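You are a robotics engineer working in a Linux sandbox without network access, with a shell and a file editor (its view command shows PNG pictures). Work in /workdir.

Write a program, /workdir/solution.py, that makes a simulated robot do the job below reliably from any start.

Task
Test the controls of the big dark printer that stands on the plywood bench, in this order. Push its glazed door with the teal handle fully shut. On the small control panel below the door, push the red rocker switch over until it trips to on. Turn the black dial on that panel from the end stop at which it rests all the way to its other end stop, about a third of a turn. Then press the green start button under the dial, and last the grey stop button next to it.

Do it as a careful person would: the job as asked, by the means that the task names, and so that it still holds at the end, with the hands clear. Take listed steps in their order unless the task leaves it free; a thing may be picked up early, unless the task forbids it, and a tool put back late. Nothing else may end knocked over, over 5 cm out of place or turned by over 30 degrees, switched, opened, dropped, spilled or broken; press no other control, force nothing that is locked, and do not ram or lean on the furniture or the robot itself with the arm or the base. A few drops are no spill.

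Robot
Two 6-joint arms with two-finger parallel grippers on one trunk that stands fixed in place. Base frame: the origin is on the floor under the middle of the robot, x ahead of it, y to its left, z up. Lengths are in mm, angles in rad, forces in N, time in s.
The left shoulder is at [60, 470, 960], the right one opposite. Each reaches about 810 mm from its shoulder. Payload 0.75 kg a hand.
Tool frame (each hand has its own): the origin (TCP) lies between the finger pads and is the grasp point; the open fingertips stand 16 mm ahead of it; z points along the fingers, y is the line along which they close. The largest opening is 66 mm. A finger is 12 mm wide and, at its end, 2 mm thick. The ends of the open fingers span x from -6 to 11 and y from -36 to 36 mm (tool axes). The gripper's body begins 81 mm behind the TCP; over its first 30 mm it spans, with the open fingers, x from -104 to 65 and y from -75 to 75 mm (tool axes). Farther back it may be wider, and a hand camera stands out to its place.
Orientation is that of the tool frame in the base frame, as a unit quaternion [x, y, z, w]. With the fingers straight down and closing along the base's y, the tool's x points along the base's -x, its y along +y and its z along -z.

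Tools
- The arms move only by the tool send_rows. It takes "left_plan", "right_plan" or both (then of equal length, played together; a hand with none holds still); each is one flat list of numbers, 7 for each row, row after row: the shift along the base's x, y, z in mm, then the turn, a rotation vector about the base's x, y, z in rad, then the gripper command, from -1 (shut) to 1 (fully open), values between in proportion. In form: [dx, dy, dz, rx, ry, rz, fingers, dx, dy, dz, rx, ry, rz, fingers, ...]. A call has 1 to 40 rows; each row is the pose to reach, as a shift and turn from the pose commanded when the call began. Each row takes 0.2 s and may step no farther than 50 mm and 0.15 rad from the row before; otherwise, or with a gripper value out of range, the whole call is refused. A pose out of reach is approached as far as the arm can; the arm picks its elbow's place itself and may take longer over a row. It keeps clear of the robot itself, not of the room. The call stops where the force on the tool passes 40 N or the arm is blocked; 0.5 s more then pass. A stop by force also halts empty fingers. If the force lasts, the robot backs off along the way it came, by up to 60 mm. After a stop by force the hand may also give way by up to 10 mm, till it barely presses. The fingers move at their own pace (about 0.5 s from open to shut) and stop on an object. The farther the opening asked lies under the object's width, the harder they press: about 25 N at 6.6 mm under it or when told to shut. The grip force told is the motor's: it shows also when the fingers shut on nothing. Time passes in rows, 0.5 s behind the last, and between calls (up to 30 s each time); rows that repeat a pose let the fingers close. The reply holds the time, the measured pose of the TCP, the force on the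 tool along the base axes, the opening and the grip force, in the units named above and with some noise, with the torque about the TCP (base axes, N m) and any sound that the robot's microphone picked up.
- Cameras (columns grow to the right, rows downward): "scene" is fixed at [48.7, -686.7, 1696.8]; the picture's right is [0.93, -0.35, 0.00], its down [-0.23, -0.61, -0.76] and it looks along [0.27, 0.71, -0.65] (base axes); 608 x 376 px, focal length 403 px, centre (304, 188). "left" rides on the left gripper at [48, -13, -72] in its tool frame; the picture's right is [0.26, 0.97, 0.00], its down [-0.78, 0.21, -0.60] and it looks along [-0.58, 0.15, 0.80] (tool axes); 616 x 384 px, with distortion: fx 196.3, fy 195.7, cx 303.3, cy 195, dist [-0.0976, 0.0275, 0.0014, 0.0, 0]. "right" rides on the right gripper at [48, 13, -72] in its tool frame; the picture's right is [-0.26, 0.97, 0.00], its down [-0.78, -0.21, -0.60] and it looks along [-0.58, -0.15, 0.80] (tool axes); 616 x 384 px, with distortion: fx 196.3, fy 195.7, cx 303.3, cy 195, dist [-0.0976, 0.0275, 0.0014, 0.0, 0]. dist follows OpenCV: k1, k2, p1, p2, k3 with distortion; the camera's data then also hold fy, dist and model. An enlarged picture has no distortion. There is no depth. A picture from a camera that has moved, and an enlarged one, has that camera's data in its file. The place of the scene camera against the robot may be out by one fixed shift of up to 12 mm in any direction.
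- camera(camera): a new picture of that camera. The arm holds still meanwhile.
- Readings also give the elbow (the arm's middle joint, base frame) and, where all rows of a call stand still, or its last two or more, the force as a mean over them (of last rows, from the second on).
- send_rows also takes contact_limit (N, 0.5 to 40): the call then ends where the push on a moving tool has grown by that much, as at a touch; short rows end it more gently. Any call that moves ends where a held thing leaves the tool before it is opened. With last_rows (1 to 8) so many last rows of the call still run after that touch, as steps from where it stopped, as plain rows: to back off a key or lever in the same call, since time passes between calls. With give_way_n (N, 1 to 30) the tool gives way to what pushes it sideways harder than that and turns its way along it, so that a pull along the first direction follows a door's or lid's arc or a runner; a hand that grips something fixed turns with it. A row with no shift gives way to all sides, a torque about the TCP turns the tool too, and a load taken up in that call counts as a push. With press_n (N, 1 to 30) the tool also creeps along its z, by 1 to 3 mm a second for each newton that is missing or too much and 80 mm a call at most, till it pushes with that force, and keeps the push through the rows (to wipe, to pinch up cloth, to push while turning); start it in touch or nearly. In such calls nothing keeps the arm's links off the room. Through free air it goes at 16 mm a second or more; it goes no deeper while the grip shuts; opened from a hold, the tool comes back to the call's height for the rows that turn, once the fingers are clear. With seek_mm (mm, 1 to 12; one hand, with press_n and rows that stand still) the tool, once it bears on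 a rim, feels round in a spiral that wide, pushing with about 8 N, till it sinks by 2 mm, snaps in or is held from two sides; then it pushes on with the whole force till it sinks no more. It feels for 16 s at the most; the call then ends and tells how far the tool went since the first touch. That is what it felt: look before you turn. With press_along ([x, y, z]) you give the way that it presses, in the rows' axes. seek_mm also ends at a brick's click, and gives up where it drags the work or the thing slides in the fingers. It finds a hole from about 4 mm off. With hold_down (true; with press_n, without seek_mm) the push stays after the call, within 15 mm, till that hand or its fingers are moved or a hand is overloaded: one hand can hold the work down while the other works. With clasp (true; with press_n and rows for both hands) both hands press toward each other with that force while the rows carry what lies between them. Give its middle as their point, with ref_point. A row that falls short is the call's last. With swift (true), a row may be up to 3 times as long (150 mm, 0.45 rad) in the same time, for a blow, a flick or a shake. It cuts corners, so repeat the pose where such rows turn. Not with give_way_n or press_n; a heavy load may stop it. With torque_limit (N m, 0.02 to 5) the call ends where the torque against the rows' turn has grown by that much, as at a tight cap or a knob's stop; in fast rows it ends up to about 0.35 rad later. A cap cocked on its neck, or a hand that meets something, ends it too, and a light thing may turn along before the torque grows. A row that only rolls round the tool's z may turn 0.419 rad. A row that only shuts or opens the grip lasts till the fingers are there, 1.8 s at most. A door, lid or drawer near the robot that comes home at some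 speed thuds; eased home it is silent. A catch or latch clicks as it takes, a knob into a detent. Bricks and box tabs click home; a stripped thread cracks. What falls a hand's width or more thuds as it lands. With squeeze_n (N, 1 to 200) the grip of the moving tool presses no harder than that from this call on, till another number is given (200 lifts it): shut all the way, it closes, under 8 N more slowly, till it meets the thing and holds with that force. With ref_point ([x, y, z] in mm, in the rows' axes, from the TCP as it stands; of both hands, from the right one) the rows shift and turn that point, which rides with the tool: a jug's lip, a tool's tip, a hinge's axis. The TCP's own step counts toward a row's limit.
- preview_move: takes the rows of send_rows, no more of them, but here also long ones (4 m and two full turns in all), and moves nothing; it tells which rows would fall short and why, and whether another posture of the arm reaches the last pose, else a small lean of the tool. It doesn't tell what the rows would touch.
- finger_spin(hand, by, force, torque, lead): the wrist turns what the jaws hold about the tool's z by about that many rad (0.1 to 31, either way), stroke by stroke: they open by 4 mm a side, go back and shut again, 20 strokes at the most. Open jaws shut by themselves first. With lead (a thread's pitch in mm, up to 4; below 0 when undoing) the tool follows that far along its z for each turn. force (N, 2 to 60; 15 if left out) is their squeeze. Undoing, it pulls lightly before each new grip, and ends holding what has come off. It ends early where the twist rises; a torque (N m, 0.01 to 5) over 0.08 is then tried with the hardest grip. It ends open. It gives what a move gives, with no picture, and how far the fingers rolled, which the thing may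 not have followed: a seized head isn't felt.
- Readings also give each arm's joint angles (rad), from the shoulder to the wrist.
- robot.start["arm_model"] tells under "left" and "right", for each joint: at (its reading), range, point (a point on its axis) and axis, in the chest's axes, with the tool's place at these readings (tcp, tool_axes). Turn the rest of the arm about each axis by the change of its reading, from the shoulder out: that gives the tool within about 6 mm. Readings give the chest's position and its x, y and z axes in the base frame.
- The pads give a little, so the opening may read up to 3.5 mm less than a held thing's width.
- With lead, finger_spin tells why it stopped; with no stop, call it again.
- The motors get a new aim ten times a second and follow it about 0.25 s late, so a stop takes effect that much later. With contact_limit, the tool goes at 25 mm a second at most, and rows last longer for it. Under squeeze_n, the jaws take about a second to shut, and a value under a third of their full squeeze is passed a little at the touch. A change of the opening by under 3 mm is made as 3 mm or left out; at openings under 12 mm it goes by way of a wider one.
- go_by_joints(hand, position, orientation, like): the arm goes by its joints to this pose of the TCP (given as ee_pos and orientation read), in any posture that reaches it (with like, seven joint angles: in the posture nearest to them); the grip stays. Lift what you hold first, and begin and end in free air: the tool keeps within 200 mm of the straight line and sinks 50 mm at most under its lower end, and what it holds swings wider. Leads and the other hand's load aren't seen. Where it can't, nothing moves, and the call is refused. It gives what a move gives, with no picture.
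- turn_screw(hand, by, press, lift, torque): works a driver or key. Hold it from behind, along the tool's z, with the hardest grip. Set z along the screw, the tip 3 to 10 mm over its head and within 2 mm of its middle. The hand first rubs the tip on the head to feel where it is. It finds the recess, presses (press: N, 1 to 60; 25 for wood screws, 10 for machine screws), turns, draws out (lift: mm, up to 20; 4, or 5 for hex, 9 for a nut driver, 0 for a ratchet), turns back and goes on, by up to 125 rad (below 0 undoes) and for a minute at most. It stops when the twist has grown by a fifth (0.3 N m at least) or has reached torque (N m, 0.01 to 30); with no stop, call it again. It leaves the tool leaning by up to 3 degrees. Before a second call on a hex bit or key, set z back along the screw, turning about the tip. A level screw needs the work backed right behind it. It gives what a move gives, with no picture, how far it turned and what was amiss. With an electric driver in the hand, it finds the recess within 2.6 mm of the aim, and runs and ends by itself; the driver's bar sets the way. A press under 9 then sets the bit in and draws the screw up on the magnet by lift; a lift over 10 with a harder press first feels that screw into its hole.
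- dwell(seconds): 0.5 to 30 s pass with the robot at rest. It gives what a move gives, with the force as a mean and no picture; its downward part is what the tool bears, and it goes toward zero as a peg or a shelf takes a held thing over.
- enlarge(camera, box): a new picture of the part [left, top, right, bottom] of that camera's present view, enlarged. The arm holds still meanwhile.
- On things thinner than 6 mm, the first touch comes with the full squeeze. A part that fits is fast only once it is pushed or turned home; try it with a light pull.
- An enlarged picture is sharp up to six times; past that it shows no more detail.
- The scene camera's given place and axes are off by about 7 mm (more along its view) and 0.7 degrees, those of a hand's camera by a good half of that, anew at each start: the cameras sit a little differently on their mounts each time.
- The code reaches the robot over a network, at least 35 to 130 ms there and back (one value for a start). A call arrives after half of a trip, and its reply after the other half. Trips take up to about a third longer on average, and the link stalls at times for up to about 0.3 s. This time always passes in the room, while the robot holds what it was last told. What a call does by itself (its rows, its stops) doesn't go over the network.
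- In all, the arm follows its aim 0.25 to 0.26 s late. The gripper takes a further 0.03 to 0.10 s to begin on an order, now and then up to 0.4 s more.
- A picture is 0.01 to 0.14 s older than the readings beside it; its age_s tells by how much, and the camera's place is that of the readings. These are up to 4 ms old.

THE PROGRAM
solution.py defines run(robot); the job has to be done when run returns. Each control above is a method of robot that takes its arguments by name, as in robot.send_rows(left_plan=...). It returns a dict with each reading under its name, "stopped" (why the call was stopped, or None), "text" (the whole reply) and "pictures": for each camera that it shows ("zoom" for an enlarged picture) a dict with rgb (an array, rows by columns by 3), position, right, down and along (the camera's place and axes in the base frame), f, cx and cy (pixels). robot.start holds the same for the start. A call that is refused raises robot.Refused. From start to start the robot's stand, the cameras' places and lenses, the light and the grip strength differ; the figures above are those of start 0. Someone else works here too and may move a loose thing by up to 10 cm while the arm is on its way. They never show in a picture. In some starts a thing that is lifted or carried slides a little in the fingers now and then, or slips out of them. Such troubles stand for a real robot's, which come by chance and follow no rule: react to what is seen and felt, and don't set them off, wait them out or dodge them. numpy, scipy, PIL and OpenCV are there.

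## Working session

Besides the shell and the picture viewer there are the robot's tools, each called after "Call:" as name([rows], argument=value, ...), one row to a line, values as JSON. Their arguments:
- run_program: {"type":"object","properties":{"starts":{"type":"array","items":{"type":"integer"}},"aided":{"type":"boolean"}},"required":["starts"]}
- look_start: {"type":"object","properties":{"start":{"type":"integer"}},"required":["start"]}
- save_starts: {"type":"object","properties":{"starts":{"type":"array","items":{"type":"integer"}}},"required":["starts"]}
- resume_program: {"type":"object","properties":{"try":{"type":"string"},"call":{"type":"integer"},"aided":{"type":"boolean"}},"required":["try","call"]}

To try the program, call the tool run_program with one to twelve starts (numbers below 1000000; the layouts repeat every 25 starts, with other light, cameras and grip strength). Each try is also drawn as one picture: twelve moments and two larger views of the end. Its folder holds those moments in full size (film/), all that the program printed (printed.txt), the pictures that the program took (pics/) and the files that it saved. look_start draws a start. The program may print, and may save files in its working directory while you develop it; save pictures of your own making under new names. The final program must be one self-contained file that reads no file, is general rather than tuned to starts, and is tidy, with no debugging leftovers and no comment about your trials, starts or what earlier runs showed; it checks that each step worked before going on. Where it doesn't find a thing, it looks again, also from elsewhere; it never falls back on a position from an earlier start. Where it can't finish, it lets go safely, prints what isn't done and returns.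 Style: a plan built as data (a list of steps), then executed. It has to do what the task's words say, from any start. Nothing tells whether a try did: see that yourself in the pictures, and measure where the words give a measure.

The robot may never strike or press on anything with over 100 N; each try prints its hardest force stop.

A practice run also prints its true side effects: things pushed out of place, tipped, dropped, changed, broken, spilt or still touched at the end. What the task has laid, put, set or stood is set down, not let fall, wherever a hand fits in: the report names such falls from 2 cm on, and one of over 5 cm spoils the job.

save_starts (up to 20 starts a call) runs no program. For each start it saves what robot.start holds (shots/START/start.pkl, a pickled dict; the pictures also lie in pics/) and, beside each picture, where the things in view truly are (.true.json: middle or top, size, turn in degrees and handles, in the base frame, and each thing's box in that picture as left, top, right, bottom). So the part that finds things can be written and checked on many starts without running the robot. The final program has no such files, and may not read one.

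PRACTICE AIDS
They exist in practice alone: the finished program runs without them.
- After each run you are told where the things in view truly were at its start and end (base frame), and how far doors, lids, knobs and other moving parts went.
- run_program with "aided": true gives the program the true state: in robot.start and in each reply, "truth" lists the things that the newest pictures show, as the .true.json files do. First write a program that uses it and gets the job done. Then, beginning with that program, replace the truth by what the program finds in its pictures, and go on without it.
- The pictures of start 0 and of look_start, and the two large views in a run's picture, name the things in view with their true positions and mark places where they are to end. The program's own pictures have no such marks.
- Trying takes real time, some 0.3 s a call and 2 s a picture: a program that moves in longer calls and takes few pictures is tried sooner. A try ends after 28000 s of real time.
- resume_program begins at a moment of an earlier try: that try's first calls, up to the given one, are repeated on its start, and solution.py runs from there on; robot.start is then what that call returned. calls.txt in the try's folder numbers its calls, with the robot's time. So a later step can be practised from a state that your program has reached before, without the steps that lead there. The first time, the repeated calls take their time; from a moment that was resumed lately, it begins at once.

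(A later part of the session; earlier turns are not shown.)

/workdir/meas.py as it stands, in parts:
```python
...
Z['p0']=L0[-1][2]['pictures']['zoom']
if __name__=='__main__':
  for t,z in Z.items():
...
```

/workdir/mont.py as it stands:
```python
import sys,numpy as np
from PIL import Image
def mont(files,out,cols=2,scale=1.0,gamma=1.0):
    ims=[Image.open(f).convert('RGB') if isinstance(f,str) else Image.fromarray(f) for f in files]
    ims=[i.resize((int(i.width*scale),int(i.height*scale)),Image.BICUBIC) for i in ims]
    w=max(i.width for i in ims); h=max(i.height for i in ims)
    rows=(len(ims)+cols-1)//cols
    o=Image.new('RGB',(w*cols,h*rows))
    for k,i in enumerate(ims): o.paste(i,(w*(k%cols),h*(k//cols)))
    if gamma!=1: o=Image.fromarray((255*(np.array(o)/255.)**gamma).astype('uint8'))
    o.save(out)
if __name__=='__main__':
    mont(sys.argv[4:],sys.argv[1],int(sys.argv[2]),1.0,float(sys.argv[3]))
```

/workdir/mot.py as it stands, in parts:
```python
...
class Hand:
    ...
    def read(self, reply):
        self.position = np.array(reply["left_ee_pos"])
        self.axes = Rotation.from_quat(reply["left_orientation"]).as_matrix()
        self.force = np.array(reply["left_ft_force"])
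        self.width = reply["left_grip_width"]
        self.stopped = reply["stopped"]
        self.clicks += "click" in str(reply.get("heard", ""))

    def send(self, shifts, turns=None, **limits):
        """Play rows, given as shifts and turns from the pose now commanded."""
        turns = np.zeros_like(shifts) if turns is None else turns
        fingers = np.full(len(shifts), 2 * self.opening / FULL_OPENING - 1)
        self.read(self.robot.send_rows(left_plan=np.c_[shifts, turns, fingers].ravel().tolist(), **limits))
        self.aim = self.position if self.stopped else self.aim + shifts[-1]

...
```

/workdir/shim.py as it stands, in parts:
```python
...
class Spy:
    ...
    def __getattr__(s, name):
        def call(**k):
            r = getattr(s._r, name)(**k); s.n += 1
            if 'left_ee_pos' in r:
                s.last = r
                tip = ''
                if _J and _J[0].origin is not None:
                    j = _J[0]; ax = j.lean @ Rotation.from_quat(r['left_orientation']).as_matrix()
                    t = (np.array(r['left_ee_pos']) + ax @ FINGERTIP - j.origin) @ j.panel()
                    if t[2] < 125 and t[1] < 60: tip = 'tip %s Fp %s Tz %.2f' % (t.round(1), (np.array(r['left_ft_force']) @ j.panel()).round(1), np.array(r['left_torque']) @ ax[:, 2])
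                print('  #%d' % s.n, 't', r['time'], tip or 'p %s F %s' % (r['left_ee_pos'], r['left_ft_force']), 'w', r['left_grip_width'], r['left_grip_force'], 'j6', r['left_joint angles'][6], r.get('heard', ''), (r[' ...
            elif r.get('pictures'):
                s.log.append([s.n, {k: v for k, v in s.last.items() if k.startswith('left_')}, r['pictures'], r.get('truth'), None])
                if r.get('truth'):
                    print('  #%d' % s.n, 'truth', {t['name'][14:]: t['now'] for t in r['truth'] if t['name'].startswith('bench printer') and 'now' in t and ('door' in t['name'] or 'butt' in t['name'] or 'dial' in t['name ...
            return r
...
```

Call:
run_program(starts=[2,22,23,27], aided=true)

```text
start 2: the program ran to its end; ended at 64 s after 50 calls; force stops 0; side effects: none; picture: runs/013_start2/film.png
truly, at the start (base frame, mm): bench printer door middle [489.0, 158.0, 1142.0], turned to 25.0 degrees (shut 0.0, open 120.0); bench printer power switch middle [553.0, 116.0, 832.0], turned to -12.0 degrees (shut -12.0, open 12.0); bench printer file dial middle [551.0, 4.0, 846.0], turned to -60.0 degrees (shut -60.0, open 60.0); bench printer start button middle [552.0, 14.0, 820.0], slid to -0.0 (shut 0.0, open 2.0); bench printer stop button middle [552.0, -7.0, 820.0], slid to -0.0 (shut 0.0, open 2.0); lower left cabinet door middle [540.0, -568.0, 1094.0], turned to 0.0 degrees (shut 0.0, open 112.0); printer two door middle [590.0, -541.0, 1095.0], turned to 0.0 degrees (shut 0.0, open 88.0)
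truly, at the end (base frame, mm): bench printer door middle [489.0, 158.0, 1142.0], turned to 25.0 degrees (shut 0.0, open 120.0); bench printer power switch middle [553.0, 116.0, 832.0], turned to -12.0 degrees (shut -12.0, open 12.0); bench printer file dial middle [551.0, 4.0, 846.0], turned to -60.0 degrees (shut -60.0, open 60.0); bench printer start button middle [552.0, 14.0, 820.0], slid to -0.0 (shut 0.0, open 2.0); bench printer stop button middle [552.0, -7.0, 820.0], slid to -0.0 (shut 0.0, open 2.0); lower left cabinet door middle [540.0, -568.0, 1094.0], turned to 0.0 degrees (shut 0.0, open 112.0); printer two door middle [590.0, -541.0, 1095.0], turned to 0.0 degrees (shut 0.0, open 88.0); memory stick middle [572.0, -46.0, 851.0], turned 90.0 degrees
truly, parts that move: bench printer door turns from 0 (shut) to 120 (open) degrees: 25 at the start, 25 to 25 on the way, 25 at the end; bench printer power switch turns from -12 (shut) to 12 (open) degrees: -12 at the start, -12 to -12 on the way, -12 at the end; bench printer file dial turns from -60 (shut) to 60 (open) degrees: -60 at the start, -60 to -60 on the way, -60 at the end; bench printer start button slides from 0 (shut) to 2 (open) mm: -0 at the start, -0 to -0 on the way, -0 at the end; bench printer stop button slides from 0 (shut) to 2 (open) mm: -0 at the start, -0 to -0 on the way, -0 at the end; lower left cabinet door turns from 0 (shut) to 112 (open) degrees: 0 at the start, 0 to 0 on the way, 0 at the end; printer two door turns from 0 (shut) to 88 (open) degrees: 0 at the start, 0 to 0 on the way, 0 at the end

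start 22: the program ran to its end; ended at 62 s after 50 calls; force stops 0; side effects: none; picture: runs/013_start22/film.png
truly, at the start (base frame, mm): bench printer door middle [489.0, 158.0, 1142.0], turned to 25.0 degrees (shut 0.0, open 120.0); bench printer power switch middle [553.0, 116.0, 832.0], turned to -12.0 degrees (shut -12.0, open 12.0); bench printer file dial middle [551.0, 4.0, 846.0], turned to -60.0 degrees (shut -60.0, open 60.0); bench printer start button middle [552.0, 14.0, 820.0], slid to -0.0 (shut 0.0, open 2.0); bench printer stop button middle [552.0, -7.0, 820.0], slid to -0.0 (shut 0.0, open 2.0); lower left cabinet door middle [540.0, -568.0, 1094.0], turned to 0.0 degrees (shut 0.0, open 112.0); printer two door middle [590.0, -541.0, 1095.0], turned to 0.0 degrees (shut 0.0, open 88.0)
truly, at the end (base frame, mm): bench printer door middle [489.0, 158.0, 1142.0], turned to 25.0 degrees (shut 0.0, open 120.0); bench printer power switch middle [553.0, 116.0, 832.0], turned to -12.0 degrees (shut -12.0, open 12.0); bench printer file dial middle [551.0, 4.0, 846.0], turned to -60.0 degrees (shut -60.0, open 60.0); bench printer start button middle [552.0, 14.0, 820.0], slid to -0.0 (shut 0.0, open 2.0); bench printer stop button middle [552.0, -7.0, 820.0], slid to -0.0 (shut 0.0, open 2.0); lower left cabinet door middle [540.0, -568.0, 1094.0], turned to 0.0 degrees (shut 0.0, open 112.0); printer two door middle [590.0, -541.0, 1095.0], turned to 0.0 degrees (shut 0.0, open 88.0); memory stick middle [572.0, -46.0, 851.0], turned 90.0 degrees
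truly, parts that move: bench printer door turns from 0 (shut) to 120 (open) degrees: 25 at the start, 25 to 25 on the way, 25 at the end; bench printer power switch turns from -12 (shut) to 12 (open) degrees: -12 at the start, -12 to -12 on the way, -12 at the end; bench printer file dial turns from -60 (shut) to 60 (open) degrees: -60 at the start, -60 to -60 on the way, -60 at the end; bench printer start button slides from 0 (shut) to 2 (open) mm: -0 at the start, -0 to -0 on the way, -0 at the end; bench printer stop button slides from 0 (shut) to 2 (open) mm: -0 at the start, -0 to -0 on the way, -0 at the end; lower left cabinet door turns from 0 (shut) to 112 (open) degrees: 0 at the start, 0 to 0 on the way, 0 at the end; printer two door turns from 0 (shut) to 88 (open) degrees: 0 at the start, 0 to 0 on the way, 0 at the end

start 23: the program ran to its end; ended at 60 s after 50 calls; force stops 0; side effects: none; picture: runs/013_start23/film.png
truly, at the start (base frame, mm): bench printer door middle [489.0, 158.0, 1142.0], turned to 25.0 degrees (shut 0.0, open 120.0); bench printer file dial middle [551.0, 4.0, 846.0], turned to -60.0 degrees (shut -60.0, open 60.0); bench printer start button middle [552.0, 14.0, 820.0], slid to -0.0 (shut 0.0, open 2.0); bench printer stop button middle [552.0, -7.0, 820.0], slid to -0.0 (shut 0.0, open 2.0); lower left cabinet door middle [540.0, -568.0, 1094.0], turned to 0.0 degrees (shut 0.0, open 112.0); printer two door middle [590.0, -541.0, 1095.0], turned to 0.0 degrees (shut 0.0, open 88.0)
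truly, at the end (base frame, mm): bench printer door middle [489.0, 158.0, 1142.0], turned to 25.0 degrees (shut 0.0, open 120.0); bench printer file dial middle [551.0, 4.0, 846.0], turned to -60.0 degrees (shut -60.0, open 60.0); bench printer start button middle [552.0, 14.0, 820.0], slid to -0.0 (shut 0.0, open 2.0); bench printer stop button middle [552.0, -7.0, 820.0], slid to -0.0 (shut 0.0, open 2.0); lower left cabinet door middle [540.0, -568.0, 1094.0], turned to 0.0 degrees (shut 0.0, open 112.0); printer two door middle [590.0, -541.0, 1095.0], turned to 0.0 degrees (shut 0.0, open 88.0); memory stick middle [572.0, -46.0, 851.0], turned 90.0 degrees
truly, parts that move: bench printer door turns from 0 (shut) to 120 (open) degrees: 25 at the start, 25 to 25 on the way, 25 at the end; bench printer file dial turns from -60 (shut) to 60 (open) degrees: -60 at the start, -60 to -60 on the way, -60 at the end; bench printer start button slides from 0 (shut) to 2 (open) mm: -0 at the start, -0 to -0 on the way, -0 at the end; bench printer stop button slides from 0 (shut) to 2 (open) mm: -0 at the start, -0 to -0 on the way, -0 at the end; lower left cabinet door turns from 0 (shut) to 112 (open) degrees: 0 at the start, 0 to 0 on the way, 0 at the end; printer two door turns from 0 (shut) to 88 (open) degrees: 0 at the start, 0 to 0 on the way, 0 at the end

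start 27: the program ran to its end; ended at 60 s after 50 calls; force stops 0; side effects: none; picture: runs/013_start27/film.png
truly, at the start (base frame, mm): bench printer door middle [489.0, 158.0, 1142.0], turned to 25.0 degrees (shut 0.0, open 120.0); bench printer power switch middle [553.0, 116.0, 832.0], turned to -12.0 degrees (shut -12.0, open 12.0); bench printer file dial middle [551.0, 4.0, 846.0], turned to -60.0 degrees (shut -60.0, open 60.0); bench printer start button middle [552.0, 14.0, 820.0], slid to -0.0 (shut 0.0, open 2.0); bench printer stop button middle [552.0, -7.0, 820.0], slid to -0.0 (shut 0.0, open 2.0); lower left cabinet door middle [540.0, -568.0, 1094.0], turned to 0.0 degrees (shut 0.0, open 112.0); printer two door middle [590.0, -541.0, 1095.0], turned to 0.0 degrees (shut 0.0, open 88.0)
truly, at the end (base frame, mm): bench printer door middle [489.0, 158.0, 1142.0], turned to 25.0 degrees (shut 0.0, open 120.0); bench printer power switch middle [553.0, 116.0, 832.0], turned to -12.0 degrees (shut -12.0, open 12.0); bench printer file dial middle [551.0, 4.0, 846.0], turned to -60.0 degrees (shut -60.0, open 60.0); bench printer start button middle [552.0, 14.0, 820.0], slid to -0.0 (shut 0.0, open 2.0); bench printer stop button middle [552.0, -7.0, 820.0], slid to -0.0 (shut 0.0, open 2.0); lower left cabinet door middle [540.0, -568.0, 1094.0], turned to 0.0 degrees (shut 0.0, open 112.0); printer two door middle [590.0, -541.0, 1095.0], turned to 0.0 degrees (shut 0.0, open 88.0); memory stick middle [572.0, -46.0, 851.0], turned 90.0 degrees
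truly, parts that move: bench printer door turns from 0 (shut) to 120 (open) degrees: 25 at the start, 25 to 25 on the way, 25 at the end; bench printer power switch turns from -12 (shut) to 12 (open) degrees: -12 at the start, -12 to -12 on the way, -12 at the end; bench printer file dial turns from -60 (shut) to 60 (open) degrees: -60 at the start, -60 to -60 on the way, -60 at the end; bench printer start button slides from 0 (shut) to 2 (open) mm: -0 at the start, -0 to -0 on the way, -0 at the end; bench printer stop button slides from 0 (shut) to 2 (open) mm: -0 at the start, -0 to -0 on the way, -0 at the end; lower left cabinet door turns from 0 (shut) to 112 (open) degrees: 0 at the start, 0 to 0 on the way, 0 at the end; printer two door turns from 0 (shut) to 88 (open) degrees: 0 at the start, 0 to 0 on the way, 0 at the end
```

```bash
cd /workdir && cat > ident.py <<'E'
import pickle,numpy as np
from scipy.spatial.transform import Rotation as Rot
np.set_printoptions(precision=2,suppress=True,linewidth=200)
IDX=[0,1,3,4,5,6]
def jac(M,q):
    R=np.eye(3); t=np.array([0,0,960.]); A=[];P=[]
    for i in IDX:
        a=np.array(M['axis'][i]); a/=np.linalg.norm(a); p=np.array(M['point'][i])
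        A.append(R@a);P.append(R@p+t)
        Ri=Rot.from_rotvec(a*(q[i]-M['at'][i])).as_matrix()
        t=R@(p-Ri@p)+t; R=R@Ri
    tcp=R@np.array(M['tcp'])+t
    A=np.array(A);P=np.array(P)
    return np.vstack([np.cross(A,tcp-P).T,A.T]),tcp
if __name__=='__main__':
  import matplotlib; matplotlib.use('Agg'); import matplotlib.pyplot as plt
  fig,ax=plt.subplots(4,6,figsize=(18,11))
  for r,s in enumerate((2,22,23,27)):
    AM,st,log=pickle.load(open(f'runs/013_start{s}/id.pkl','rb')); M=AM['left']
    p=np.array(st['left_ee_pos']); R=Rot.from_quat(st['left_orientation'])
    L=[];T=[]
    for k,rep in log:
        row=np.array(k['left_plan'][-7:]); p=p+row[:3]; R=Rot.from_rotvec(row[3:6])*R
        J,tcp=jac(M,rep['left_joint angles'])
        lag=np.r_[p-rep['left_ee_pos'],(R*Rot.from_quat(rep['left_orientation']).inv()).as_rotvec()]
        L.append(np.linalg.solve(J,lag)); T.append(-J.T@np.r_[np.array(rep['left_ft_force'])/1000,rep['left_torque']])
    L=np.array(L)[5:];T=np.array(T)[5:]
    for j in range(6):
        k=np.polyfit(L[:,j],T[:,j],1); ax[r,j].plot(L[:,j]*1000,T[:,j],'.'); ax[r,j].set_title(f's{s} j{j+1} K={k[0]:.0f}')
    print(s,[round(np.polyfit(L[:,j],T[:,j],1)[0],1) for j in range(6)],(np.percentile(T,92,axis=0)-np.percentile(T,8,axis=0))/2,(np.percentile(L,92,axis=0)-np.percentile(L,8,axis=0))*500)
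  plt.tight_layout(); plt.savefig('v/ident.png',dpi=70)
E
python ident.py
```

```text
Traceback (most recent call last):
  File "/workdir/ident.py", line 16, in <module>
    import matplotlib; matplotlib.use('Agg'); import matplotlib.pyplot as plt
    ^^^^^^^^^^^^^^^^^
ModuleNotFoundError: No module named 'matplotlib'
```

```bash
cd /workdir && python - <<'E'
s=open('ident.py').read()
s=s.replace("  import matplotlib; matplotlib.use('Agg'); import matplotlib.pyplot as plt\n  fig,ax=plt.subplots(4,6,figsize=(18,11))\n","  import cv2; im=np.full((4*230,6*250,3),255,np.uint8)\n")
s=s.replace("ax[r,j].plot(L[:,j]*1000,T[:,j],'.'); ax[r,j].set_title(f's{s} j{j+1} K={k[0]:.0f}')","""n=lambda v:(v-v.min())/np.ptp(v)
        for a,b in zip(n(L[:,j]),n(T[:,j])): cv2.circle(im,(int(j*250+20+a*200),int(r*230+215-b*170)),2,(200,0,0),-1)
        cv2.putText(im,f's{s} j{j+1} K={k[0]:.0f}',(j*250+10,r*230+15),0,.45,(0,0,0)); cv2.putText(im,f'L {L[:,j].min()*1e3:.0f}..{L[:,j].max()*1e3:.0f} T {T[:,j].min():.2f}..{T[:,j].max():.2f}',(j*250+10,r*230+32),0,.42,(0,0,0))""")
s=s.replace("  plt.tight_layout(); plt.savefig('v/ident.png',dpi=70)","  cv2.imwrite('v/ident.png',im)")
open('ident.py','w').write(s)
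E
python ident.py
```

```text
2 [np.float64(208.0), np.float64(111.5), np.float64(213.4), np.float64(-40.2), np.float64(-179.6), np.float64(2.7)] [3.9  2.5  2.66 1.3  3.63 0.04] [ 3.29 23.64 11.81  5.98  6.    6.4 ]
22 [np.float64(99.3), np.float64(111.1), np.float64(199.8), np.float64(-5.4), np.float64(-178.3), np.float64(2.9)] [3.65 2.47 2.68 1.31 3.47 0.05] [ 3.52 21.66 14.    5.87  7.19  6.06]
23 [np.float64(18.6), np.float64(114.0), np.float64(224.0), np.float64(-47.3), np.float64(-188.0), np.float64(3.4)] [4.27 2.65 3.09 1.48 3.97 0.05] [ 3.96 23.04 13.02  4.75  5.62  7.37]
27 [np.float64(187.9), np.float64(116.3), np.float64(205.1), np.float64(-58.2), np.float64(-206.8), np.float64(2.1)] [3.92 2.43 2.7  1.29 3.72 0.05] [ 4.05 21.33 12.71  5.72  5.58  7.96]
```

View /workdir/v/ident.png

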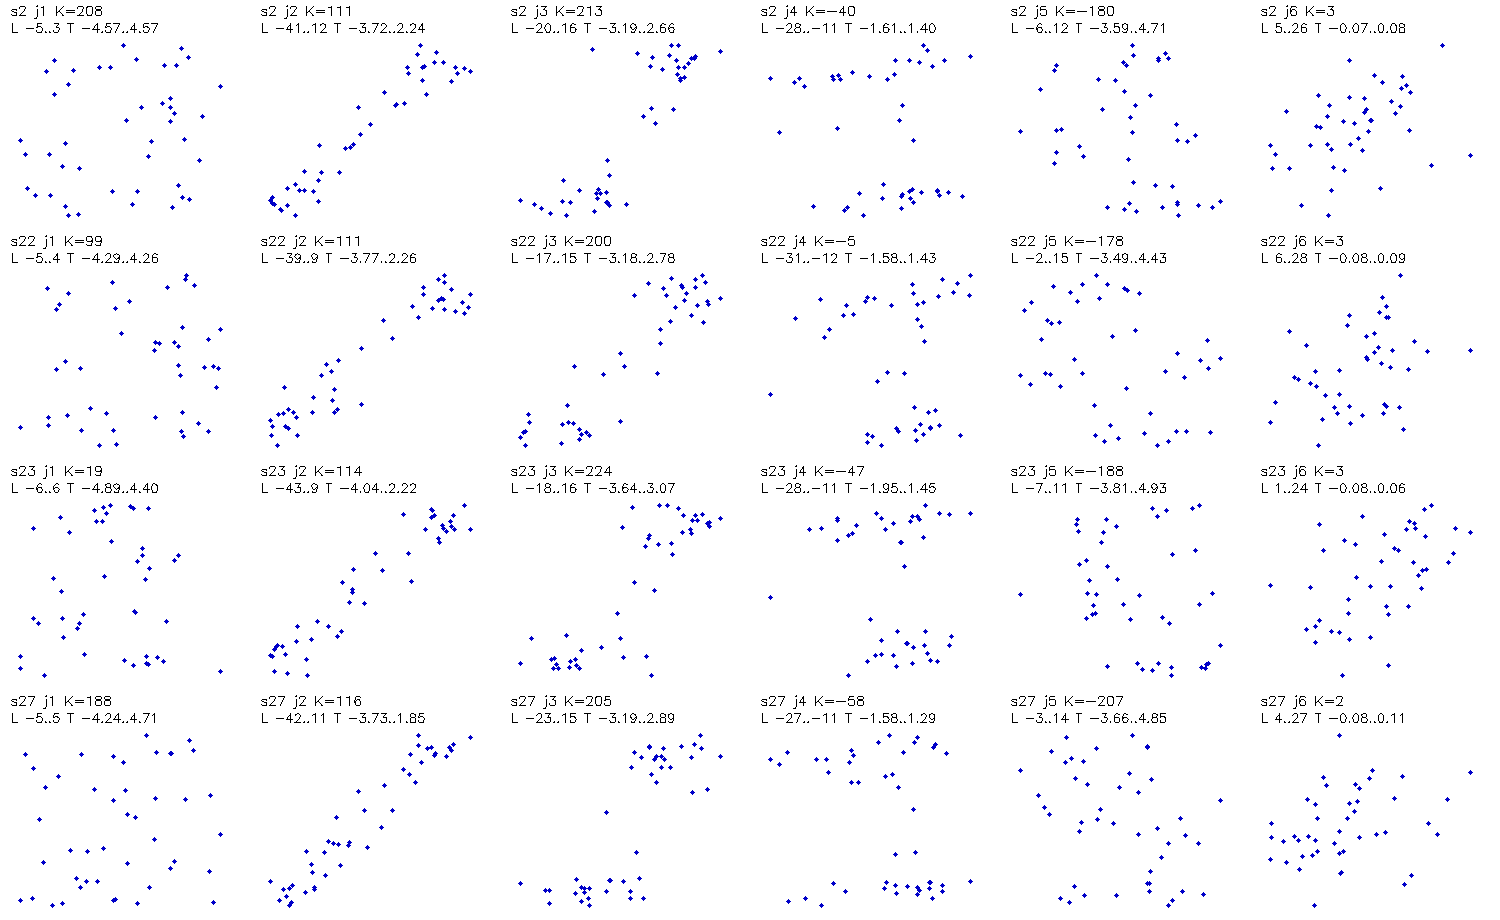

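```bash
cd /workdir && ls runs/011_start2/pics | head -20 && python mont.py v/f.png 2 1 $(ls runs/011_start2/pics/*zoom.png | head -2) $(ls runs/011_start1/pics/*zoom.png | head -1) $(ls runs/010_start35/pics/*zoom.png | head -1)
```

```text
000_left.json
000_left.png
000_right.json
000_right.png
000_scene.json
000_scene.png
005_zoom.json
005_zoom.png
008_zoom.json
008_zoom.png
010_zoom.json
010_zoom.png
011_zoom.json
011_zoom.png
014_zoom.json
014_zoom.png
049_zoom.json
049_zoom.png
056_zoom.json
056_zoom.png
```

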